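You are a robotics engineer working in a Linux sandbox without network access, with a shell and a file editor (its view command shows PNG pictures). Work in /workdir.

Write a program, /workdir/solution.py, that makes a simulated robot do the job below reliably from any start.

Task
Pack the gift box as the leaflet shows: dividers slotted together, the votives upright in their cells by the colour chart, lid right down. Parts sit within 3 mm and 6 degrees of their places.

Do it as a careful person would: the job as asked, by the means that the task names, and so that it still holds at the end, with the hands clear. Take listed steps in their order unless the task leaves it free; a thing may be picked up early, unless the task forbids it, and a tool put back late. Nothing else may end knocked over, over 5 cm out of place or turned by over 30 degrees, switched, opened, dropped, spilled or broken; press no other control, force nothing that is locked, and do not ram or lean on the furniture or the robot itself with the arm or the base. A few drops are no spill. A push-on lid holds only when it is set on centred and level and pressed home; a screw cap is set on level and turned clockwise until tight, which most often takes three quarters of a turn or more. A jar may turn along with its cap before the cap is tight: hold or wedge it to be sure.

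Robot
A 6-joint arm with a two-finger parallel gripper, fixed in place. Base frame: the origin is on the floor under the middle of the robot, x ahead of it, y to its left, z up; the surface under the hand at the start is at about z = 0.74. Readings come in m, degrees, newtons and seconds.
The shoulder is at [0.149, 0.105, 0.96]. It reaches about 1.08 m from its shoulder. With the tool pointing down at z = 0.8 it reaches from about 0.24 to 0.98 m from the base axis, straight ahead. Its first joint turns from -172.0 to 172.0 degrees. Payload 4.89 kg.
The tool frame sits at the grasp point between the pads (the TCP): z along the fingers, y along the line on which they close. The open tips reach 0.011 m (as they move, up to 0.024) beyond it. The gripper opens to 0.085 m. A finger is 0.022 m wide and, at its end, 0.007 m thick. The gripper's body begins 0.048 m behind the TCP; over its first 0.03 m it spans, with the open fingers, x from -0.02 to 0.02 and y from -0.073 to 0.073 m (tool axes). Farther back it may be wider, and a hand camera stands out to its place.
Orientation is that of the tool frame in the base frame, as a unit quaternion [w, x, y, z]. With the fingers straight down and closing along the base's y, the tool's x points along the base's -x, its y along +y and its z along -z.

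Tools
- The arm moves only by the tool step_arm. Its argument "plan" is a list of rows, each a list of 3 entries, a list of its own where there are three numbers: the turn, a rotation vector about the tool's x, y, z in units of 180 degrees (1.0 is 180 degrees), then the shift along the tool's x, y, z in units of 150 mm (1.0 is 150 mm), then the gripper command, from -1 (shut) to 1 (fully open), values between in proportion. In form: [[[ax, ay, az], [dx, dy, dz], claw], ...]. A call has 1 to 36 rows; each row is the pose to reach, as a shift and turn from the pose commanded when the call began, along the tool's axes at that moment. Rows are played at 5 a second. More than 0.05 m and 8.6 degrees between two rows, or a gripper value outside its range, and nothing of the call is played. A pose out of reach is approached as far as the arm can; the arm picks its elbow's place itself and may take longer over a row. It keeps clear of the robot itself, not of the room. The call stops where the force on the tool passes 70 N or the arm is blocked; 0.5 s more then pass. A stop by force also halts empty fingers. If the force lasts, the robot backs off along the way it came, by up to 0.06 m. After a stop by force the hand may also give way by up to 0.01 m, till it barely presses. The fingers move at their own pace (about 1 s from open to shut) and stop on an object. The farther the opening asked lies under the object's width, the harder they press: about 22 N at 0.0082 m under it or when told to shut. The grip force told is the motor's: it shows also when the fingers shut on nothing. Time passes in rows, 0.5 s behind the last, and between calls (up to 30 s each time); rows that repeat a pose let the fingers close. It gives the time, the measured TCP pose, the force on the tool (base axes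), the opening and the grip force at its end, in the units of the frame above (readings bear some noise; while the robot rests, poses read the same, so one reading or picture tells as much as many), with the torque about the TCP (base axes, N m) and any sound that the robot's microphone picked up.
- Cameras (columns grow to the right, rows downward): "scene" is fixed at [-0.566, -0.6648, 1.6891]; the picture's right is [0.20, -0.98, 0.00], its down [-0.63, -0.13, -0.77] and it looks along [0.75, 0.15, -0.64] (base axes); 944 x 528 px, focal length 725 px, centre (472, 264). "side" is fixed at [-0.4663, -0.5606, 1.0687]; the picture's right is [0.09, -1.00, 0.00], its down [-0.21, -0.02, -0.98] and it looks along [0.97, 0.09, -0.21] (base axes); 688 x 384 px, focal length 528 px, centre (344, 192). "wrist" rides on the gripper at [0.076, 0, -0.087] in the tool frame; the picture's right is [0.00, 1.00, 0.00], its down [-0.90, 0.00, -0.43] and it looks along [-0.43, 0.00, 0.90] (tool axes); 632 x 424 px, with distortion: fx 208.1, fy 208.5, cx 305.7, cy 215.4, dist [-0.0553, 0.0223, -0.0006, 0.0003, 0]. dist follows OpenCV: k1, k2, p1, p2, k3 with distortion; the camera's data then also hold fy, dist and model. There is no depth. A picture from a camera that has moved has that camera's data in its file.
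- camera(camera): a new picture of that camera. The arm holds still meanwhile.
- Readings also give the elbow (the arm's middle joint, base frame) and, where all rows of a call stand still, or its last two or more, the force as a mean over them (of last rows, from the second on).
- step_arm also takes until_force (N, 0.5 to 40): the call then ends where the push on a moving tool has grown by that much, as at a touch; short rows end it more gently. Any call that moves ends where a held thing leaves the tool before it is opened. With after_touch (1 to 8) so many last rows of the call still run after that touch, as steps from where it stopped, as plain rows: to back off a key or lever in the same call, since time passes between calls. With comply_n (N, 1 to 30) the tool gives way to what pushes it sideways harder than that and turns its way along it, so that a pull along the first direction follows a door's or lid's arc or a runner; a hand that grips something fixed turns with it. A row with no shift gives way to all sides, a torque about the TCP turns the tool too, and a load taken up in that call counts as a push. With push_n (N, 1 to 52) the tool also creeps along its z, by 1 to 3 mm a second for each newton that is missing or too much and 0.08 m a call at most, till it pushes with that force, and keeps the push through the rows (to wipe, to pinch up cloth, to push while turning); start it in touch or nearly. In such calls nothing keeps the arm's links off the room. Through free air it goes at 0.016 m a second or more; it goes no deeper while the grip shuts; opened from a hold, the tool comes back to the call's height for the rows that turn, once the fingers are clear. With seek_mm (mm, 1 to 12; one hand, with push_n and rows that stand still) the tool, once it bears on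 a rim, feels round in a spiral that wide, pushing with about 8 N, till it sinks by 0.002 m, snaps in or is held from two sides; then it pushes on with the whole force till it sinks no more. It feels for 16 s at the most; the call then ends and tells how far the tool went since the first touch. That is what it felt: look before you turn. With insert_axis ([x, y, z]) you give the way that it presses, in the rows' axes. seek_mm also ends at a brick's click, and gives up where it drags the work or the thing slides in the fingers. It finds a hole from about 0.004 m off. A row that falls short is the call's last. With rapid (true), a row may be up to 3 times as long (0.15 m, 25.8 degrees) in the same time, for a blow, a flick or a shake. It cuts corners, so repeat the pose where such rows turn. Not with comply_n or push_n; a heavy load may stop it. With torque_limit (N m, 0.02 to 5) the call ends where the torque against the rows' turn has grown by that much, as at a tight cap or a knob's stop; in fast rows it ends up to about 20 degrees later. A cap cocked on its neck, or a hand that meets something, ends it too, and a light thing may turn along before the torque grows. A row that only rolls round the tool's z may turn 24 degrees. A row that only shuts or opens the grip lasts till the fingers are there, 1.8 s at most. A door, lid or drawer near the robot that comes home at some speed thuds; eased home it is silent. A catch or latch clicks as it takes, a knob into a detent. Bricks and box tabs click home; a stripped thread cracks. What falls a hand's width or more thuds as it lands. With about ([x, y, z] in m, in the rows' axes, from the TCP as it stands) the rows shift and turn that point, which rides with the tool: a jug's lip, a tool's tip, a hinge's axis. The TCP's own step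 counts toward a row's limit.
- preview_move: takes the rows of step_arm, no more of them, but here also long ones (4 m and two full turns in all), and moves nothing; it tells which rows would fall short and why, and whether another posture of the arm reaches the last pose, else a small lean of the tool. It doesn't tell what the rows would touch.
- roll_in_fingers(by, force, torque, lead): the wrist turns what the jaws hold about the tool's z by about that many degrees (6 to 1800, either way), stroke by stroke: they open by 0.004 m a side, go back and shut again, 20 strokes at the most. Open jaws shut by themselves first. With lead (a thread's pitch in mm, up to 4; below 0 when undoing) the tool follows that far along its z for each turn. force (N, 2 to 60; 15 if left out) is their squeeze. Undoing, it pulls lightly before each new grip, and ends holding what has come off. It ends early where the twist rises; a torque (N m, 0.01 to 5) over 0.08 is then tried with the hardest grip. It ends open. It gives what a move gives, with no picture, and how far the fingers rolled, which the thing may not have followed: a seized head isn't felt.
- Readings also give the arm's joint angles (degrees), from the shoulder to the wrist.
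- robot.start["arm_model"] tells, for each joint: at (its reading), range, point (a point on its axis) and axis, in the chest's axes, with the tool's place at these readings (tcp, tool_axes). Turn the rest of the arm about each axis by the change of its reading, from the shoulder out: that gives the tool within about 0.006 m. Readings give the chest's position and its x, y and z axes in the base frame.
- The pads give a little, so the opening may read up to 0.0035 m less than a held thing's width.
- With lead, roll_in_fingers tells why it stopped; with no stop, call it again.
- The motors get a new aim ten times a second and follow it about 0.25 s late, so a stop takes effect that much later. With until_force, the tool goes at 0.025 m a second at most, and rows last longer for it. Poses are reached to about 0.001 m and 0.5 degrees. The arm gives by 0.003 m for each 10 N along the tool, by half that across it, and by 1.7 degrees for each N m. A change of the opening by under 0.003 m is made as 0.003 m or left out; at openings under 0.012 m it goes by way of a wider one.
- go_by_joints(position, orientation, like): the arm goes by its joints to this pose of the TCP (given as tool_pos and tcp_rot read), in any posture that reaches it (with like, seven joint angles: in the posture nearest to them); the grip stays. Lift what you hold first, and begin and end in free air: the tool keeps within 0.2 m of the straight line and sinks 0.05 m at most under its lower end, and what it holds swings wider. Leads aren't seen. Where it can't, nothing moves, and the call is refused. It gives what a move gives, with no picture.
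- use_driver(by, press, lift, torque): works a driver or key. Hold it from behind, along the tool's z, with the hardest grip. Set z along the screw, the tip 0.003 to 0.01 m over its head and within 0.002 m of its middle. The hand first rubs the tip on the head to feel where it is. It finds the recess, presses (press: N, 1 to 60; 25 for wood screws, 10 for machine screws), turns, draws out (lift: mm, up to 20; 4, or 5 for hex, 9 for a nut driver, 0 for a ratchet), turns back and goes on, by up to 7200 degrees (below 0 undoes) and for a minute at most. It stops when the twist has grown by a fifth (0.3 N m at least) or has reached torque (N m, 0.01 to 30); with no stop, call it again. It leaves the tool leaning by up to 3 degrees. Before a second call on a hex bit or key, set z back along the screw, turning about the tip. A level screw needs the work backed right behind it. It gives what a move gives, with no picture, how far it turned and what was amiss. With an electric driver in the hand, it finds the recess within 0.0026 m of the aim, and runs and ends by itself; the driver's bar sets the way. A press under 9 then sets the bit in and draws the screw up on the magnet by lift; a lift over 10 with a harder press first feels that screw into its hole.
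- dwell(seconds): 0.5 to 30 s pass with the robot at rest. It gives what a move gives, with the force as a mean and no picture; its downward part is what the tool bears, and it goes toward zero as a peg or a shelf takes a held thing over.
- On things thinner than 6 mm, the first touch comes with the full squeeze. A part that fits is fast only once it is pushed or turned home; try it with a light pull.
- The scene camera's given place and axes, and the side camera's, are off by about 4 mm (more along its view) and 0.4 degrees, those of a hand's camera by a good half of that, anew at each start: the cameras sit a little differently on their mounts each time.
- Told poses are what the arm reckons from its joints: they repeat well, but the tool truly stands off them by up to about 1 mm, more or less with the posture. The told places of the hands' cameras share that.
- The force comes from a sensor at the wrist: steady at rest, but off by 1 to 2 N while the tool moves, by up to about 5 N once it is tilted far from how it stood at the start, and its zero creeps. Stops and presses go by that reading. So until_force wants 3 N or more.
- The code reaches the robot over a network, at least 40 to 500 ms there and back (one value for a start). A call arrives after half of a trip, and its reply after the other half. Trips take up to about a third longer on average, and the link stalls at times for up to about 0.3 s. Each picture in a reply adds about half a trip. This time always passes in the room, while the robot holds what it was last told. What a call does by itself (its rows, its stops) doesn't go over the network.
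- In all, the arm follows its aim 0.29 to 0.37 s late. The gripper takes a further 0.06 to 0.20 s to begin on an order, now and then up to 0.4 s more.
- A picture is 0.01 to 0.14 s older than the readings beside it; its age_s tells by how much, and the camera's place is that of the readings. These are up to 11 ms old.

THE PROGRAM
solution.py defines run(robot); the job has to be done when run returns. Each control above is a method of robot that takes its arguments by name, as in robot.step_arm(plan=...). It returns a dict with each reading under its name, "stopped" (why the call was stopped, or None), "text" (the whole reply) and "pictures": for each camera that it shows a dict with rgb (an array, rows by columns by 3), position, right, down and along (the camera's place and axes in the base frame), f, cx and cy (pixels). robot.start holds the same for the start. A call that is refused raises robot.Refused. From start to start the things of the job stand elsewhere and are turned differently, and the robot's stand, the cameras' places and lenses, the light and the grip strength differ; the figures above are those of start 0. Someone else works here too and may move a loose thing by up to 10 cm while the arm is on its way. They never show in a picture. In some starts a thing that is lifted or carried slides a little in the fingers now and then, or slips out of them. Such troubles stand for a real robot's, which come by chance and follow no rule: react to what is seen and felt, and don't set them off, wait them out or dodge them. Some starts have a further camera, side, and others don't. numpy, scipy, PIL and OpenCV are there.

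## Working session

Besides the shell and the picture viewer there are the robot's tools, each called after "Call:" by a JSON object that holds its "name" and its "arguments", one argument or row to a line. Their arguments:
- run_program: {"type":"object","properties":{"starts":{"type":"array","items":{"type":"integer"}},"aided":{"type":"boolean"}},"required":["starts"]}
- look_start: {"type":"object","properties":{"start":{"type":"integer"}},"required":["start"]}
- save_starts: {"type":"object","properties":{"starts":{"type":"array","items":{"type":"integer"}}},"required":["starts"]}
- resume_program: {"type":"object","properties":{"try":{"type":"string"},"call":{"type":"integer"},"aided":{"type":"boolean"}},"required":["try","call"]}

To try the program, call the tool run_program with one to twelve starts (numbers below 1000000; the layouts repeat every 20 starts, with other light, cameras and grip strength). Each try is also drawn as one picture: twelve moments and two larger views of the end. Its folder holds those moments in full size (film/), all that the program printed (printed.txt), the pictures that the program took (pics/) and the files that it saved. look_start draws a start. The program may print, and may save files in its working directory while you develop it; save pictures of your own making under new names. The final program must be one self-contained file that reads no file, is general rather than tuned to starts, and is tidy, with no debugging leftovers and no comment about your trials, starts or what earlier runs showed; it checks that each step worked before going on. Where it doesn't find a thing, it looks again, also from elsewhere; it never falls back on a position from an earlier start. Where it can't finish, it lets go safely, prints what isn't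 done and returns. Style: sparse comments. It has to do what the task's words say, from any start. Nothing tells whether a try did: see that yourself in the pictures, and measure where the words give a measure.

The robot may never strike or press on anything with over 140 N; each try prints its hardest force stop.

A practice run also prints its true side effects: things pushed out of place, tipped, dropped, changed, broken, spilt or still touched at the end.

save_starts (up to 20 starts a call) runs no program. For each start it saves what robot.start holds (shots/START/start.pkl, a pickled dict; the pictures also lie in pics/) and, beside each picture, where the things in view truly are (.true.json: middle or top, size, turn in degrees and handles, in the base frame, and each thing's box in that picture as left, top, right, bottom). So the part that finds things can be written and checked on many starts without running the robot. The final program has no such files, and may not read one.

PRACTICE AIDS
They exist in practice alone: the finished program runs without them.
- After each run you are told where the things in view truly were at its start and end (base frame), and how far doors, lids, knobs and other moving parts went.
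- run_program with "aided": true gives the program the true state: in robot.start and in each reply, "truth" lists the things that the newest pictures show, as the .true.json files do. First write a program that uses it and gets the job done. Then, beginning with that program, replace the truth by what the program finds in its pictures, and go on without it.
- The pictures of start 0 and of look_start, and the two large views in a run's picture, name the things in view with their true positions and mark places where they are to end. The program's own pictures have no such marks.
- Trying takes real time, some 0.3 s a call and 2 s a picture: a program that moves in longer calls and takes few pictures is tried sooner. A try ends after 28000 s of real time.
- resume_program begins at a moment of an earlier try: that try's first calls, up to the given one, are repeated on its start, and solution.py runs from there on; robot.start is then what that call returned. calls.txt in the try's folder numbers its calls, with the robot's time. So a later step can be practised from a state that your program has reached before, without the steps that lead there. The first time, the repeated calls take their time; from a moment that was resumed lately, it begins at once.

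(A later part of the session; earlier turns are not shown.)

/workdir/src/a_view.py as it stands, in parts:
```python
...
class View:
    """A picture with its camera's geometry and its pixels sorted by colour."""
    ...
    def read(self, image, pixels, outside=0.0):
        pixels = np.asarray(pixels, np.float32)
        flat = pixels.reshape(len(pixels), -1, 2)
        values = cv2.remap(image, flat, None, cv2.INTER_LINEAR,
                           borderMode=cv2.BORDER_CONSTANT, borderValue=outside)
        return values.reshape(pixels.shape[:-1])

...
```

```bash
cd /workdir && cat src/b_fit.py && cat src/c_things.py
```

```text
def search(views, parts, yaws, centre, radius, pitch=0.004, count=1, spacing=0.03, unseen=0.45):
    """Slides a template over the table. Each part is a kind and points that should show it.

    Returns the best (score, pose) pairs; the score is the product of the parts' shares.
    """
    margin = int(max(np.linalg.norm(points[:, :2], axis=1).max() for _, points in parts) / pitch) + 2
    size = 2 * int(radius / pitch) + 1
    steps = (np.arange(size + 2 * margin) - margin - size // 2) * pitch
    planes, maps = {}, {}

    def plan(kind, z):
        if z not in planes:
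            points = grid(centre[0] + steps, centre[1] + steps, [TABLE + z]).reshape(len(steps), -1, 3)
            pixels = [view.project(points) for view in views]
            planes[z] = [(view, at, view.open_at(at)) for view, at in zip(views, pixels)]
        if (kind, z) not in maps:
            total = sum(view.read(view.layer(kind), at) * seen for view, at, seen in planes[z])
            number = sum(np.float32(seen) for _, _, seen in planes[z])
            maps[kind, z] = np.where(number > 0, total / np.maximum(number, 1), np.float32(unseen))
        return maps[kind, z]

    best, best_yaw = np.zeros((size, size), np.float32), np.zeros((size, size))
    for yaw in yaws:
        score = np.ones_like(best)
        for kind, points in parts:
            total = np.zeros_like(best)
            shifts = np.round((points @ turn('z', yaw).T)[:, :2] / pitch).astype(int) + margin
            for (i, j), z in zip(shifts, points[:, 2]):
                total += plan(kind, round(z, 4))[i:i + size, j:j + size]
            score *= total / len(points)
        score = cv2.GaussianBlur(score, (0, 0), 0.7)
        best_yaw[score > best] = yaw
        best = np.maximum(best, score)
    found = []
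    offsets = steps[margin:-margin]
    for _ in range(count):
        i, j = np.unravel_index(best.argmax(), best.shape)
        found.append((float(best[i, j]), level(centre[0] + offsets[i], centre[1] + offsets[j], TABLE, best_yaw[i, j])))
        best[np.hypot(offsets[:, None] - offsets[i], offsets[None] - offsets[j]) < spacing] = 0
    return found


class Edges:
    """Points on a body's edges, in its own frame. The channel rises towards `bright`."""

    def __init__(self, points, along, bright, channel):
        self.points = np.asarray(points, float).reshape(-1, 3)
        self.along = np.broadcast_to(np.asarray(along, float), self.points.shape)
        self.bright = np.broadcast_to(np.asarray(bright, float), self.points.shape)
        self.channel = channel

    def where(self, keep):
        return Edges(self.points[keep], self.along[keep], self.bright[keep], self.channel)


def silhouette(view, pose, corners, channel, gap=3.0):
    """The outline of a convex body as this view sees it."""
    flat = view.plain(carry(pose, corners)) * view.focal
    hull = cv2.convexHull(np.float32(flat), returnPoints=False)[:, 0]
    first, second = hull, np.roll(hull, -1)
    lengths = np.linalg.norm(flat[second] - flat[first], axis=1)
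    ends = np.cumsum(lengths)
    marks = np.arange(gap / 2, max(ends[-1], gap), max(gap, ends[-1] / 300))
    side = np.minimum(np.searchsorted(ends, marks), len(ends) - 1)
    along = corners[second[side]] - corners[first[side]]
    points = corners[second[side]] - along * ((ends[side] - marks) / np.maximum(lengths[side], 1e-6))[:, None]
    return Edges(points, unit(along), unit(corners.mean(0) - points), channel)


def trace(view, pose, edges, reach):
    """Finds each edge point in the picture: body points, found pixels, normals, which were found."""
    world = carry(pose, edges.points)
    pixels = view.project(world)
    tangent = unit(view.project(world + 1e-4 * edges.along @ pose[:3, :3].T) - pixels)
    normal = tangent[:, ::-1] * (1, -1)
    towards = view.project(world + 1e-4 * edges.bright @ pose[:3, :3].T) - pixels
    normal = normal * np.sign((towards * normal).sum(1))[:, None]
    seen = view.open_at((pixels[:, None] + np.array([-2, 2])[:, None] * normal[:, None])).all(1)
    if not seen.any():
        return np.zeros((0, 3)), np.zeros((0, 2)), np.zeros((0, 2)), np.zeros(0, bool)
    pixels, normal, tangent = pixels[seen], normal[seen], tangent[seen]
    offsets = np.arange(-reach - 2, reach + 2.01, 0.5)
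    comb = (pixels[:, None, None] + offsets[:, None, None] * normal[:, None, None]
            + np.array([-1, 0, 1])[:, None] * tangent[:, None, None])
    profile = view.read(view.channel(edges.channel), comb).mean(2)
    slope = 2 * ndimage.gaussian_filter1d(profile, 1.2, axis=1, order=1)[:, 3:-3]
    offsets = offsets[3:-3]
    rows, k = np.arange(len(slope)), slope[:, 1:-1].argmax(1) + 1
    before, top, after = slope[rows, k - 1], slope[rows, k], slope[rows, k + 1]
    shift = offsets[k] + 0.5 * np.clip((before - after) / np.minimum(2 * (before - 2 * top + after), -1e-6), -1, 1)
    found = (top >= before) & (top >= after) & (top > 3.0)
    return edges.points[seen], pixels + shift[:, None] * normal, normal, found


def settle(residuals, start, spread, scale):
    """Robust Gauss-Newton; `spread` says how far each unknown may be expected to stray from 0."""
    values, spread = np.array(start, float), np.asarray(spread, float)
    free = np.flatnonzero(spread)
    for _ in range(5):
        misses = residuals(values)
        slopes = np.array([(residuals(values + 1e-6 * np.eye(len(values))[k]) - misses) / 1e-6 for k in free]).T
        weighted = slopes.T / (1 + (misses / scale) ** 2)
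        prior = 1 / spread[free] ** 2
        values[free] -= np.linalg.solve(weighted @ slopes + np.diag(prior), weighted @ misses + prior * values[free])
    return values


def fit(views, model, pose, spread, reaches=(6, 3, 2)):
    """Fits a body's pose to its edges. Returns it with the share of edge points that agree."""
    step = np.zeros(6)
    for reach in reaches:
        now = pose @ nudge(step)
        traced = [(view,) + trace(view, now, edges, reach) for view in views for edges in model(view, now)]
        traced = [item for item in traced if len(item[1])]
        if sum(item[4].sum() for item in traced) < 8:
            return pose, 0.0

        def residuals(values):
            moved = pose @ nudge(values)
            return np.concatenate([((view.project(carry(moved, points)) - pixels) * normal).sum(1)[found]
                                   for view, points, pixels, normal, found in traced])

        step = settle(residuals, step, spread, max(0.5, reach / 4))
    return pose @ nudge(step), float((np.abs(residuals(step)) < 1).sum() / sum(len(item[1]) for item in traced))


# Every body's frame lies in the middle of its foot, z up.
RIM, FLOOR, GROOVE, CELL = 0.0378, 0.0076, 0.0238, 0.0477
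CARD_HEIGHT, CARD_FOOT, RACK_SLOTS = 0.030, 0.012, (-0.06, -0.02, 0.02, 0.06)
VOTIVE_HEIGHT, LID_HEIGHT = 0.0497, 0.0625
CARD = np.vstack([grid([-0.0738, 0.0738], [-0.00135, 0.00135], [0.002, 0.028]),
                  grid([-0.0718, 0.0718], [-0.00135, 0.00135], [0, CARD_HEIGHT])])
VOTIVE = np.vstack([ring(0.0175, 0, 48), ring(0.0192, 0.0475, 48), ring(0.0172, VOTIVE_HEIGHT, 48)])
VOTIVE_CORE = np.vstack([ring(0.013, z, 8) for z in (0.008, 0.028, 0.048)])
LID = grid([-0.081, 0.081], [-0.081, 0.081], [0, LID_HEIGHT])
BOX = grid([-0.081, 0.081], [-0.081, 0.081], [0, RIM])
RACK = np.vstack([grid([-0.06, 0.06], [-0.08, 0.08], [0, 0.008]), grid([-0.056, 0.056], [-0.08, 0.08], [0.022])])
ON_TABLE = (0.02, 0.02, 0.001, 0, 0, 0.2)
WOOD = 'brown|yellow'


def board(across, up):
    """Points on the sloping face of the leaflet or the chart, seen from the front."""
    return grid(across, up, [0]) @ turn('x', 62).T


DISCS = board([-0.039, 0, 0.039], [0.107, 0.068, 0.029]).reshape(3, 3, 3).transpose(1, 0, 2)
BOX_TEMPLATE = [('cream', fourfold(grid([0.066], np.linspace(-0.06, 0.06, 6), [RIM]))),
                ('!cream', fourfold(grid([0.084], np.linspace(-0.07, 0.07, 6), [RIM]))),
                ('table', fourfold(grid([0.112], [-0.05, 0, 0.05], [0]))),
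                ('!table', fourfold(grid([0.073], [-0.072, 0], [RIM])))]
LID_TEMPLATE = [('green', fourfold(grid([0.017, 0.045, 0.074], [0.017, 0.045, 0.074], [LID_HEIGHT]))),
                ('ribbon', fourfold(grid([0.03, 0.05, 0.07], [-0.003, 0.003], [LID_HEIGHT])))]
RACK_TEMPLATE = [(WOOD, grid([-0.054, 0.054], np.linspace(-0.074, 0.074, 7), [0.012])),
                 (WOOD, grid(np.linspace(-0.054, 0.054, 5), [-0.074, 0, 0.074], [0.012])),
                 ('!' + WOOD, grid([-0.068, 0.068], [-0.078, -0.04, 0, 0.04, 0.078], [0.012])),
                 ('!' + WOOD, grid(np.linspace(-0.05, 0.05, 5), [-0.09, 0.09], [0.012]))]
CHART_TEMPLATE = [('pink|blue|yellow', DISCS.reshape(-1, 3)),
                  ('cream', board([-0.0195, 0.0195], [0.0485, 0.0875])),
                  ('cream', np.vstack([board([-0.064, 0.064], [0.029, 0.068, 0.107]), board([-0.04, 0, 0.04], [0.14])]))]
LEAFLET_TEMPLATE = [('cream', board(np.linspace(-0.2, 0.2, 12), [0.012])),
                    ('cream', board([-0.2, 0.2], [0.012, 0.06, 0.12])),
                    ('table', grid(np.linspace(-0.2, 0.2, 12), [-0.012], [0])),
                    ('table', board([-0.225], [0.0, 0.012])), ('table', board([0.225], [0.0, 0.012])),
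                    ('green', board([0.09, 0.125], [0.025, 0.065]))]
SOLIDS = {'votive': np.vstack([ring(0.0192, z, 12) for z in (0.01, 0.03, 0.05)]),
          'box': fourfold(grid([0.079], np.linspace(-0.079, 0.079, 12), [0.015, RIM])),
          'lid': np.vstack([fourfold(grid([0.081], np.linspace(-0.081, 0.081, 12), [0, 0.03, LID_HEIGHT])),
                            ring(0.0125, 0.084, 6)]),
          'rack': grid(np.linspace(-0.06, 0.06, 9), np.linspace(-0.08, 0.08, 11), [0.022]),
          'card': grid(np.linspace(-0.074, 0.074, 11), [0], [0, CARD_HEIGHT]),
          'chart': board(np.linspace(-0.07, 0.07, 9), np.linspace(0, 0.157, 9)),
          'leaflet': board(np.linspace(-0.21, 0.21, 22), np.linspace(0, 0.3, 16))}


def votive_template(colour):
    return [(colour, ring(0.014, 0.048, 8)), (shaded(colour), ring(0.012, 0.028, 6)),
            (shaded(colour), ring(0.011, 0.008, 6))]


def shaded(colour):
    return WOOD if colour == 'yellow' else colour


def box_edges(view, pose):
    spots = np.arange(-0.068, 0.069, 0.003)
    eye = inverse(pose) @ view.pose[:, 3]
    edges = []
    for offset, facing, ys in ((0.075, -1, spots[np.abs(np.abs(spots) - GROOVE) > 0.005]), (0.078, 1, spots)):
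        points = fourfold(grid([offset], ys, [RIM]))
        outward = fourfold(np.tile([1, 0, 0], (len(ys), 1)))
        side = Edges(points, np.cross(UP, outward), facing * outward, 'light')
        edges.append(side if facing < 0 else side.where((unit(eye[:3] - points) * outward).sum(1) < -0.15))
    return edges


def lid_edges(view, pose):
    spots = np.arange(0.028, 0.078, 0.003)
    ribbons = [Edges(fourfold(grid(spots, [side * 0.0093], [LID_HEIGHT])), fourfold(np.tile([1, 0, 0], (len(spots), 1))),
                     fourfold(np.tile([0, -side, 0], (len(spots), 1))), 'red') for side in (1, -1)]
    return ribbons + [silhouette(view, pose, LID, 'unred', 5)]


def rack_edges(view, pose):
    return [silhouette(view, pose, RACK, 'brown')]


def card_edges(view, pose):
    return [silhouette(view, pose, CARD, 'brown', 1)]


def card_end_edges(view, pose):
    """The ends of a divider, which stand out from the rack."""
    edges = silhouette(view, pose, CARD, 'brown', 1)
    rack = view.outline(carry(pose @ level(0, 0, -CARD_FOOT), RACK * (1.04, 2, 1)))
    return [edges.where(view.read(np.float32(rack), view.project(carry(pose, edges.points))) < 0.1)]


def votive_edges(colour):
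    def model(view, pose):
        edges = silhouette(view, pose, VOTIVE, colour, 2)
        if not len(edges.points):
            return []
        pixels = view.project(carry(pose, edges.points))
        beyond = pixels + 5 * unit(pixels - pixels.mean(0))
        alone = view.read(view.layer(colour), beyond) < 0.5
        return [edges.where(alone) if alone.mean() > 0.6 else edges]
    return model


def calibrate(views, box):
    """Fits the hand camera's true place on its mount, and the box, to several views of the box."""
    values = np.zeros(12)
    spread = (0.005,) * 3 + (0.008,) * 3 + (0.02, 0.02, 0.0007, 0, 0, 0.2)
    for reach in (9, 6, 4, 3, 2, 2):
        traced = []
        for view in views:
            view.pose, now = view.told @ nudge(values[:6]), box @ nudge(values[6:])
            seen, _ = fit([view], box_edges, now, (0.02, 0.02, 0.01, 0, 0, 0.2), (reach, reach / 2, 2))
            traced += [(view,) + trace(view, seen, edges, 2) for edges in box_edges(view, seen)]

        def residuals(guess):
            mount, pose = nudge(guess[:6]), box @ nudge(guess[6:])
            return np.concatenate([((view.project(carry(pose, points), view.told @ mount) - pixels) * normal).sum(1)[found]
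                                   for view, points, pixels, normal, found in traced]) / 3

        values = settle(residuals, values, spread, max(0.15, (reach - 2) / 3))
    mount, box = nudge(values[:6]), box @ nudge(values[6:])
    agreement = []
    for view in views:
        view.pose = view.told @ mount
        seen, share = fit([view], box_edges, box, ON_TABLE, (2,))
        agreement.append(share if apart(seen, box) < 0.001 else 0.0)
    return mount, box, agreement


def read_chart(views, chart):
    """The chart's colours, top row first, or None if they aren't plain to see."""
    patch = ring(0.007, 0, 6) @ turn('x', 62).T
    pattern = []
    for disc in DISCS.reshape(-1, 3):
        shares = np.array([[view.share(colour, carry(chart, disc + patch)) for colour in COLOURS] for view in views])
        shares = shares[np.isfinite(shares).all(1)]
        if not len(shares) or shares.mean(0).max() < 0.7:
            return None
        pattern.append(COLOURS[shares.mean(0).argmax()])
    return pattern if all(pattern.count(colour) == 3 for colour in COLOURS) else None


def notch_depth(view, card):
    """How much the top edge of a divider darkens where its slots would open."""
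    dips = []
    for x in (-GROOVE, GROOVE):
        xs = x + np.arange(-0.012, 0.0121, 0.0005)
        pixels = view.project(carry(card, grid(xs, np.linspace(-0.002, 0.002, 9), [CARD_HEIGHT]))).reshape(len(xs), 9, 2)
        if view.open_at(pixels).all():
            strip = view.read(view.channel('light'), pixels)
            flanks = np.abs(xs - x) > 0.006
            line = strip[:, strip[flanks].mean(0).argmax()]
            trend = np.polyval(np.polyfit(xs[flanks], line[flanks], 1), xs)
            dips.append(np.abs(line / trend - 1)[np.abs(xs - x) < 0.003].mean())
    return dips
```

```bash
cd /workdir && cat t9.py && cat solution.py && cat shots/0/pics/*scene*.true.json | head -150
```

```text
for f in 'a_view b_fit c_things'.split(): exec(open(f'src/{f}.py').read())
import pickle,json,time
np.set_printoptions(suppress=True,linewidth=200,precision=4)
def ps(T): return f'({T[0,3]:.4f},{T[1,3]:.4f},{T[2,3]:.4f}) yaw {yaw_of(T):.2f} tilt {tilt_of(T):.1f}'
for i in range(20):
    s=pickle.load(open(f'shots/{i}/start.pkl','rb')); T=json.load(open(f'shots/{i}/pics/000_scene.true.json'))['things']
    b=[t for t in T if t['name']=='gift box'][0]; t0=time.time(); o=[]
    for c in ('scene','side','wrist'):
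        v=View(s['pictures'][c],opening=.085 if c=='wrist' else None)
        r=search([v],BOX_TEMPLATE,range(0,90,10),(0,0),1.0,pitch=.008,count=2,spacing=.1)
        o.append(f"{c} {r[0][0]:.2f} {np.linalg.norm(r[0][1][:2,3]-b['centre'][:2]):.3f} /{r[1][0]:.2f}")
    print(i,*o,round(time.time()-t0,1),sep=' | ')
S=pickle.load(open('runs/004_start0/shots.pkl','rb'))
V=[View(s[1],opening=s[2]['gripper_width']) for s in S]
t0=time.time()
for idx in ((1,2,3,5),(0,2,4,7),(0,2,4,5,6),range(12)):
    M,box,ag=calibrate([V[i] for i in idx],level(.463,-.404,.74,-142)); print(M[:3,3]*1e3,Rotation.from_matrix(M[:3,:3]).as_rotvec(degrees=True),ps(box),np.round(ag,2),time.time()-t0)
V=[View(s[1],M,opening=s[2]['gripper_width']) for s in S]
for name,tp,yaws,vs in (('lid',LID_TEMPLATE,range(0,90,6),(23,)),('rack',RACK_TEMPLATE,range(0,180,6),(23,)),('leaflet',LEAFLET_TEMPLATE,range(0,360,3),(23,22,24)),('chart',CHART_TEMPLATE,range(0,360,8),(24,)),('chart',CHART_TEMPLATE,range(0,360,8),(22,))):
    t0=time.time(); r=search([V[i] for i in vs],tp,yaws,(.46,-.4),.6,pitch=.005,count=2,spacing=.1); print(name,round(r[0][0],2),ps(r[0][1]),round(r[1][0],2),time.time()-t0)
    if name=='chart': print(read_chart([V[i] for i in vs],r[0][1]))
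    if name=='lid': p,q=fit([V[23]],lid_edges,r[0][1],ON_TABLE); print(ps(p),q)
    if name=='rack':
        for i in (23,12,14,15,16,17):
            p,q=fit([V[i]],rack_edges,r[0][1],ON_TABLE); print(i,ps(p),round(q,2))
            for y in RACK_SLOTS:
                c,q=fit([V[i]],card_end_edges,p@level(0,y,CARD_FOOT),(.01,.003,.0005,0,0,.02)); print('    ',(inverse(p)@c)[:3,3]*1e3,ps(c),round(q,2),np.round(notch_depth(V[i],c),2))
for col in COLOURS:
    for vs in ((23,),(24,)):
        r=search([V[i] for i in vs],votive_template(col),[0],(.46,-.4),.6,pitch=.003,count=5)
        for sc,p in r:
            p,q=fit([V[i] for i in vs],votive_edges(col),p,(.02,.02,0,0,0,0),(4,2)); print(col,vs,round(sc,2),ps(p),round(q,2))
import numpy as np, pickle
from scipy.spatial.transform import Rotation as Rot

def down(yaw, pitch=0):
    return Rot.from_euler('z', yaw, degrees=True).as_matrix() @ np.diag([-1.,1,-1]) @ Rot.from_euler('y', pitch, degrees=True).as_matrix()
np.set_printoptions(suppress=True, linewidth=200)
def run(robot):
    def pose(r):
        q = r['tcp_rot']
        return np.array(r['tool_pos']), Rot.from_quat([q[1], q[2], q[3], q[0]]).as_matrix()
    st = {'c': pose(robot.start)}
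    def show(tag, r):
        p,R = pose(r); pc,Rc = st['c']
        0 and print(tag, r['t'], np.round((p-pc)*1e3,1), np.round(Rot.from_matrix(R@Rc.T).as_rotvec(degrees=True),2), r['contact_force'], r.get('mean force'), r['gripper_width'], r['stopped'])
    def go(p, R, claw=1, rest=0, tag='go', **kw):
        p0, R0 = st['c']
        d = R0.T @ (np.array(p) - p0); w = Rot.from_matrix(R0.T @ R).as_rotvec(degrees=True)
        n = int(max(np.linalg.norm(d) / .04, np.linalg.norm(w) / 8)) + 1
        plan = [[list(w * k / n / 180), list(d * k / n / .15), claw] for k in range(1, n + 1)]
        plan += [plan[-1]] * rest
        r = robot.step_arm(plan=plan, **kw); st['c'] = (np.array(p), R)
        show(tag, r); return r
    b = np.array([.4594,-.4075,.83]); R = down(-54); out=[]
    def g(p,R):
        r=go(p,R,0,rest=1); out.append((p,R,r,robot.camera(camera='wrist')['pictures']['wrist']))
    for k in range(0,9): g(b+[.0002*k,0,0],R)
    for k in range(1,5): g(b+[.0016-.0004*k,0,0],R)
    for k in range(1,5): g(b,down(-54+.1*k))
    for k in range(3):
        g(b+[0,0,.02],R); g(b,R)
    for d in ([.03,0,0],[-.03,0,0],[0,.03,0],[0,-.03,0]):
        go(b+d,R,0); g(b,R)
    pickle.dump(out,open('o.pkl','wb'))
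{"time_s": 0.0, "things": [{"name": "gift box", "centre": [0.46, -0.407, 0.76], "size": [0.162, 0.162, 0.04], "yaw": -144.0, "tilt": 0, "foot_top_z": [0.74, 0.78], "box": [384, 247, 493, 333]}, {"name": "card divider", "centre": [0.534, -0.214, 0.767], "size": [0.148, 0.003, 0.03], "yaw": -118.0, "tilt": 0, "foot_top_z": [0.752, 0.782], "box": [327, 229, 380, 269]}, {"name": "card divider", "centre": [0.569, -0.233, 0.767], "size": [0.148, 0.003, 0.03], "yaw": -118.0, "tilt": 0, "foot_top_z": [0.752, 0.782], "box": [341, 221, 394, 259]}, {"name": "card divider", "centre": [0.604, -0.252, 0.767], "size": [0.148, 0.003, 0.03], "yaw": -118.0, "tilt": 180, "foot_top_z": [0.752, 0.782], "box": [355, 212, 407, 250]}, {"name": "card divider", "centre": [0.64, -0.271, 0.767], "size": [0.148, 0.003, 0.03], "yaw": -118.0, "tilt": 180, "foot_top_z": [0.752, 0.782], "box": [369, 204, 420, 241]}, {"name": "votive", "centre": [0.305, -0.37, 0.768], "size": [0.039, 0.039, 0.056], "yaw": -127.0, "tilt": 0, "foot_top_z": [0.74, 0.796], "box": [385, 322, 408, 355]}, {"name": "votive", "centre": [0.328, -0.479, 0.768], "size": [0.039, 0.039, 0.056], "yaw": 71.0, "tilt": 0, "foot_top_z": [0.74, 0.796], "box": [449, 321, 471, 354]}, {"name": "votive", "centre": [0.443, -0.618, 0.768], "size": [0.039, 0.039, 0.056], "yaw": 114.0, "tilt": 0, "foot_top_z": [0.74, 0.796], "box": [535, 289, 556, 321]}, {"name": "votive", "centre": [0.244, -0.547, 0.768], "size": [0.039, 0.039, 0.056], "yaw": 35.0, "tilt": 0, "foot_top_z": [0.74, 0.796], "box": [478, 360, 501, 396]}, {"name": "votive", "centre": [0.316, -0.596, 0.768], "size": [0.039, 0.039, 0.056], "yaw": 55.0, "tilt": 0, "foot_top_z": [0.74, 0.796], "box": [513, 335, 536, 369]}, {"name": "votive", "centre": [0.271, -0.66, 0.768], "size": [0.039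, 0.039, 0.056], "yaw": -171.0, "tilt": 0, "foot_top_z": [0.74, 0.796], "box": [546, 358, 571, 394]}, {"name": "votive", "centre": [0.165, -0.565, 0.768], "size": [0.039, 0.039, 0.056], "yaw": 159.0, "tilt": 0, "foot_top_z": [0.74, 0.796], "box": [479, 398, 504, 436]}, {"name": "votive", "centre": [0.207, -0.697, 0.768], "size": [0.039, 0.039, 0.056], "yaw": 175.0, "tilt": 0, "foot_top_z": [0.74, 0.796], "box": [565, 391, 591, 428]}, {"name": "votive", "centre": [0.327, -0.752, 0.768], "size": [0.039, 0.039, 0.056], "yaw": 95.0, "tilt": 0, "foot_top_z": [0.74, 0.796], "box": [602, 343, 628, 377]}, {"name": "gift lid", "centre": [0.841, -0.164, 0.782], "size": [0.162, 0.162, 0.084], "yaw": 123.0, "tilt": 0, "foot_top_z": [0.74, 0.824], "box": [330, 132, 417, 202]}, {"name": "divider rack", "centre": [0.587, -0.243, 0.751], "size": [0.12, 0.16, 0.022], "yaw": -118.0, "tilt": 0, "foot_top_z": [0.74, 0.762], "box": [327, 215, 421, 274]}]}
```

View /workdir/start0/pics/000_scene.png

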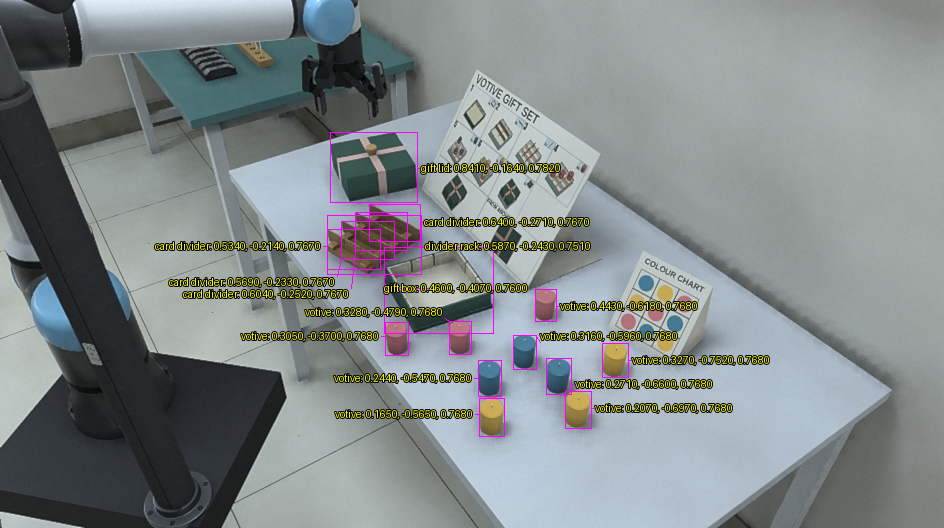

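```bash
cd /workdir && ls pics runs/004_start0 runs/004_start0/pics | head -100; cat runs/004_start0/calls.txt | head -60; cat vis.py
```

```text
pics:
a.png
b.png
m0.png
m12.png
m16.png
m4.png
m8.png
side0.png
w0.png
w1.png
w10.png
w11.png
w2.png
w3.png
w4.png
w5.png
w6.png
w7.png
w8.png
w9.png

runs/004_start0:
calls.txt
film
film.png
pics
printed.txt
shots.pkl
solution.py

runs/004_start0/pics:
000_scene.json
000_scene.png
000_side.json
000_side.png
000_wrist.json
000_wrist.png
004_wrist.json
004_wrist.png
009_wrist.json
009_wrist.png
014_wrist.json
014_wrist.png
019_wrist.json
019_wrist.png
023_wrist.json
023_wrist.png
026_wrist.json
026_wrist.png
028_wrist.json
028_wrist.png
030_wrist.json
030_wrist.png
033_wrist.json
033_wrist.png
035_wrist.json
035_wrist.png
037_wrist.json
037_wrist.png
039_wrist.json
039_wrist.png
042_wrist.json
042_wrist.png
044_wrist.json
044_wrist.png
046_wrist.json
046_wrist.png
049_wrist.json
049_wrist.png
051_wrist.json
051_wrist.png
054_wrist.json
054_wrist.png
056_wrist.json
056_wrist.png
058_wrist.json
058_wrist.png
061_wrist.json
061_wrist.png
063_wrist.json
063_wrist.png
066_wrist.json
066_wrist.png
068_wrist.json
068_wrist.png
070_wrist.json
070_wrist.png
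073_wrist.json
073_wrist.png
075_wrist.json
075_wrist.png
077_wrist.json
077_wrist.png
1 2.5 s step_arm
2 3.5 s step_arm
3 4.5 s step_arm
4 4.6 s camera
5 6.9 s step_arm
6 7.8 s step_arm
7 8.8 s step_arm
8 8.9 s camera
9 11.2 s step_arm
10 12.2 s step_arm
11 13.1 s step_arm
12 13.3 s camera
13 15.5 s step_arm
14 16.5 s step_arm
15 17.5 s step_arm
16 17.6 s camera
17 19.9 s step_arm
18 20.9 s step_arm
19 21.8 s step_arm
20 22.0 s camera
21 25.4 s step_arm
22 25.6 s camera
23 27.8 s step_arm
24 27.9 s camera
25 29.8 s step_arm
26 29.9 s camera
27 31.8 s step_arm
28 31.9 s camera
29 33.1 s step_arm
30 33.3 s camera
31 34.5 s step_arm
32 34.7 s camera
33 35.9 s step_arm
34 36.0 s camera
35 38.3 s step_arm
36 38.4 s camera
37 40.3 s step_arm
38 40.4 s camera
39 42.7 s step_arm
40 42.8 s camera
41 45.3 s step_arm
42 45.4 s camera
43 47.7 s step_arm
44 47.8 s camera
45 51.2 s step_arm
46 51.4 s camera
47 53.8 s step_arm
48 54.0 s camera
49 55.8 s step_arm
50 56.0 s camera
51 58.2 s step_arm
52 58.3 s camera
53 61.6 s step_arm
54 61.7 s camera
55 65.0 s step_arm
56 65.1 s camera
57 67.2 s step_arm
58 67.3 s camera
59 69.8 s step_arm
60 69.9 s camera
import numpy as np, cv2, pickle
from scipy.spatial.transform import Rotation as Rot
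from scipy.optimize import least_squares
from scipy import ndimage as ndi

class View:
    def __init__(s, pic, fix=None):
        s.rgb = pic['rgb']; s.f = pic['f']; s.fy = pic.get('fy', pic['f']); s.cx = pic['cx']-.5; s.cy = pic['cy']-.5
        s.k = np.array(pic.get('dist', np.zeros(5)), float)
        u, _, vt = np.linalg.svd(np.array([pic['right'], pic['down'], pic['along']], float).T)
        s.R0 = u @ vt; s.p0 = np.array(pic['position'], float)
        s.set(np.zeros(6) if fix is None else fix)
    def set(s, fix):
        s.p = s.p0 + s.R0 @ fix[:3]; s.R = s.R0 @ Rot.from_rotvec(fix[3:6]).as_matrix()
    def project(s, P):
        c = (np.asarray(P) - s.p) @ s.R
        x, y = c[..., 0] / c[..., 2], c[..., 1] / c[..., 2]
        r = x*x + y*y; k1, k2, p1, p2, k3 = s.k
        g = 1 + r*(k1 + r*(k2 + r*k3))
        return np.stack([s.f*(x*g + 2*p1*x*y + p2*(r + 2*x*x)) + s.cx, s.fy*(y*g + p1*(r + 2*y*y) + 2*p2*x*y) + s.cy], -1)
    def rays(s, uv):
        uv = np.asarray(uv, float).reshape(-1,1,2)
        n = cv2.undistortPointsIter(uv, np.array([[s.f,0,s.cx],[0,s.fy,s.cy],[0,0,1]]), s.k, None, None, (3,30,1e-9)).reshape(-1,2)
        return np.c_[n, np.ones(len(n))] @ s.R.T
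    def lift(s, uv, z):
        d = s.rays(uv); return s.p + d * ((z - s.p[2]) / d[:, 2])[:, None]
    def rect(s, o, a, b, half, res):
        g = np.arange(-half, half, res)
        P = np.array(o) + g[None, :, None]*np.array(a) + g[:, None, None]*np.array(b)
        uv = s.project(P).astype(np.float32)
        return cv2.remap(s.rgb, uv[..., 0], uv[..., 1], cv2.INTER_CUBIC)
def Rz(a): return Rot.from_euler('z', a, degrees=True).as_matrix()

CAM_P = np.array([0.0757, 0, -0.0872]); _s,_c = .4306, np.sqrt(1-.4306**2)
CAM_R = np.array([[0,1,0],[-_c,0,-_s],[-_s,0,_c]]).T
def tool_of(v):
    R = v.R0 @ CAM_R.T
    return v.p0 - R @ CAM_P, R
def hand_mask(v, w):
    p, R = tool_of(v); m = np.zeros(v.rgb.shape[:2], np.uint8)
    tip = .026 - .012*(w/.085)**2.5
    for sg in (1,-1):
        h = w/2
        for part in ([(x, sg*y, z) for x in (-.013,.013) for y,z in ((h-.002,tip),(h+.010,tip),(h+.017,tip-.022),(h-.002,tip-.042),(h+.017,tip-.042))],
                     [(x, sg*y, z) for x in (-.021,.021) for y,z in ((h+.002,tip-.039),(h+.036,tip-.039),(h+.036+.3*(.085-w),-.06),(.076,-.08),(.0,-.1),(h*.5,-.055))],
                     [(x, sg*y, z) for x in (-.03,.03) for y,z in ((0,-.066),(.04,-.066),(.04,-.09),(0,-.09))]):
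            uv = v.project(p + np.array(part) @ R.T)
            cv2.fillConvexPoly(m, cv2.convexHull(np.clip(uv,-3000,3000).astype(np.int32)), 1)
    m[:4] = 1
    return m
def profiles(v, img, P, T, D, reach, step=.25):
    uv = v.project(P); t = v.project(P + 1e-4*T) - uv; t /= np.linalg.norm(t,axis=1)[:,None]
    n = t[:, ::-1]*[1,-1]; n *= np.sign(((v.project(P + 1e-4*D) - uv)*n).sum(1))[:,None]
    s = np.arange(-reach, reach+1e-9, step)
    g = uv[:,None,None] + s[None,:,None,None]*n[:,None,None] + np.array([-1,0,1.])[None,None,:,None]*t[:,None,None]
    pr = ndi.map_coordinates(img, [g[...,1], g[...,0]], order=3, mode='nearest', prefilter=False).mean(2)
    return uv, n, s, pr
def peak(sc, s):
    i = np.clip(sc[:,1:-1].argmax(1)+1, 1, len(s)-2); r = np.arange(len(sc))
    a,b,c = sc[r,i-1], sc[r,i], sc[r,i+1]
    ok = (b>=a)&(b>=c)
    return s[i] + np.clip(.5*(a-c)/np.minimum(a-2*b+c,-1e-9),-1,1)*(s[1]-s[0]), b*ok
```

```bash
cd /workdir && cat > t10.py <<'EOF'
for f in 'a_view b_fit c_things'.split(): exec(open(f'src/{f}.py').read())
import pickle,json,time
np.set_printoptions(suppress=True,linewidth=200,precision=4)
S=pickle.load(open('runs/004_start0/shots.pkl','rb'))
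for s in S[::2]:
    v=View(s[1],opening=s[2]['gripper_width']); print(s[0],np.log(v.white),np.percentile(v.rgb[...,1],90), s[2]['tcp_rot'], s[2]['tool_pos'])
print(S[0][2]['text']); print({k:(v if k!='rgb' else 0) for k,v in S[0][1].items()})
for i in range(20):
    s=pickle.load(open(f'shots/{i}/start.pkl','rb')); T=json.load(open(f'shots/{i}/pics/000_scene.true.json'))['things']
    g=lambda n:[t for t in T if t['name']==n][0]
    print(i,s['tool_pos'],s['tcp_rot'],'box',g('gift box')['centre'],g('gift box')['yaw'],'rack',g('divider rack')['centre'],g('divider rack')['yaw'],'lid',g('gift lid')['centre'],round(np.hypot(*g('gift lid')['centre'][:2]),3), list(s['pictures']))
print(s['arm_model'])
EOF
python3 t10.py
```

```text
box [-0.0686  0.      0.0386] 217.0 [0.003, -0.311, 0.95, -0.002] [0.4597, -0.4068, 0.8408]
box [-0.069   0.      0.0396] 218.0 [0.0, 0.453, 0.891, 0.0] [0.4598, -0.407, 0.8398]
box [-0.0676  0.      0.0399] 200.0 [-0.001, 0.951, 0.31, -0.002] [0.4598, -0.4073, 0.8399]
box [-0.0695  0.      0.0377] 197.0 [0.117, 0.448, 0.884, -0.061] [0.4405, -0.3794, 0.847]
box [-0.0698  0.      0.0396] 187.0 [-0.001, 0.456, 0.89, 0.001] [0.4622, -0.4096, 0.8254]
box [-0.0691  0.      0.0394] 217.0 [0.002, 0.452, 0.892, -0.003] [0.4614, -0.4098, 0.8254]
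rack [-0.0729  0.      0.0395] 223.0 [0.0, 0.243, 0.97, 0.002] [0.5584, -0.2273, 0.9088]
rack [-0.0758  0.      0.0419] 211.0 [-0.168, 0.236, 0.956, 0.042] [0.6098, -0.2552, 0.821]
rack [-0.0734  0.      0.0397] 194.0 [0.002, 0.859, 0.512, -0.001] [0.5857, -0.2452, 0.8363]
lid [-0.0732  0.      0.0401] 220.0 [-0.001, 0.0, 1.0, 0.001] [0.8092, -0.1635, 0.938]
lid [-0.0725  0.      0.0388] 221.0 [-0.003, -0.344, 0.939, 0.003] [0.8362, -0.1675, 0.884]
all [-0.0691  0.      0.0384] 201.0 [0.002, 0.241, 0.97, 0.0] [0.4829, -0.1893, 1.087]
vot [-0.0671  0.      0.0378] 213.0 [-0.002, 0.501, 0.865, -0.001] [0.2518, -0.5214, 0.9988]
vot [-0.0661  0.      0.0372] 206.0 [0.225, 0.483, 0.836, -0.13] [0.1539, -0.5458, 0.8231]
t: 4.5
tool_pos: [0.4597, -0.4068, 0.8408]
tcp_rot: [0.003, -0.311, 0.95, -0.002]
contact_force: [-0.3, -0.2, 0.4]
torque: [0.02, -0.05, 0.0]
gripper_width: 0.0851
gripper_force: 0.1
joint angles: [-59.2, 23.2, 0.0, 110.0, 133.4, 89.6, -95.6]
elbow: [0.152, -0.1399, 1.351]
joints allow a turn about the tool's z of: [270.0, -80.0]
chest position: [0.0001, -0.0002, 0.96]
chest axes: [[1.0, 0.0, 0.0], [0.0, 1.0, 0.0], [0.0, 0.0, 1.0]]
{'position': array([ 0.3986, -0.4516,  0.9275]), 'right': array([-0.592 ,  0.806 , -0.0054]), 'down': array([0.7244, 0.5351, 0.4346]), 'along': array([ 0.3531,  0.2534, -0.9006]), 'f': 208.1, 'cx': 305.7, 'cy': 215.4, 'fy': 208.5, 'dist': array([-0.0553,  0.0223, -0.0006,  0.0003,  0.    ]), 'model': 'radial', 'age_s': 0.048, 'rgb': 0}
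0 [0.5424, -0.2333, 1.0753] [-0.001, 0.001, 1.0, 0.0] box [0.46, -0.407, 0.76] -144.0 rack [0.587, -0.243, 0.751] -118.0 lid [0.841, -0.164, 0.782] 0.857 ['scene', 'wrist', 'side']
1 [0.5573, -0.2288, 1.0144] [0.0, 0.0, 1.0, 0.0] box [0.372, -0.367, 0.76] 72.0 rack [0.544, -0.216, 0.751] -153.0 lid [0.702, -0.037, 0.782] 0.703 ['scene', 'wrist', 'side']
2 [0.5499, 0.0199, 1.0634] [0.0, 0.0, 1.0, 0.0] box [0.518, -0.307, 0.76] -137.0 rack [0.676, -0.194, 0.751] -147.0 lid [0.856, -0.055, 0.782] 0.858 ['scene', 'wrist', 'side']Traceback (most recent call last):
  File "/workdir/t10.py", line 11, in <module>
    print(i,s['tool_pos'],s['tcp_rot'],'box',g('gift box')['centre'],g('gift box')['yaw'],'rack',g('divider rack')['centre'],g('divider rack')['yaw'],'lid',g('gift lid')['centre'],round(np.hypot(*g('gift lid')['centre'][:2]),3), list(s['pictures']))
                                                                                                 ~^^^^^^^^^^^^^^^^
  File "/workdir/t10.py", line 10, in <lambda>
    g=lambda n:[t for t in T if t['name']==n][0]
               ~~~~~~~~~~~~~~~~~~~~~~~~~~~~~~^^^
IndexError: list index out of range
```

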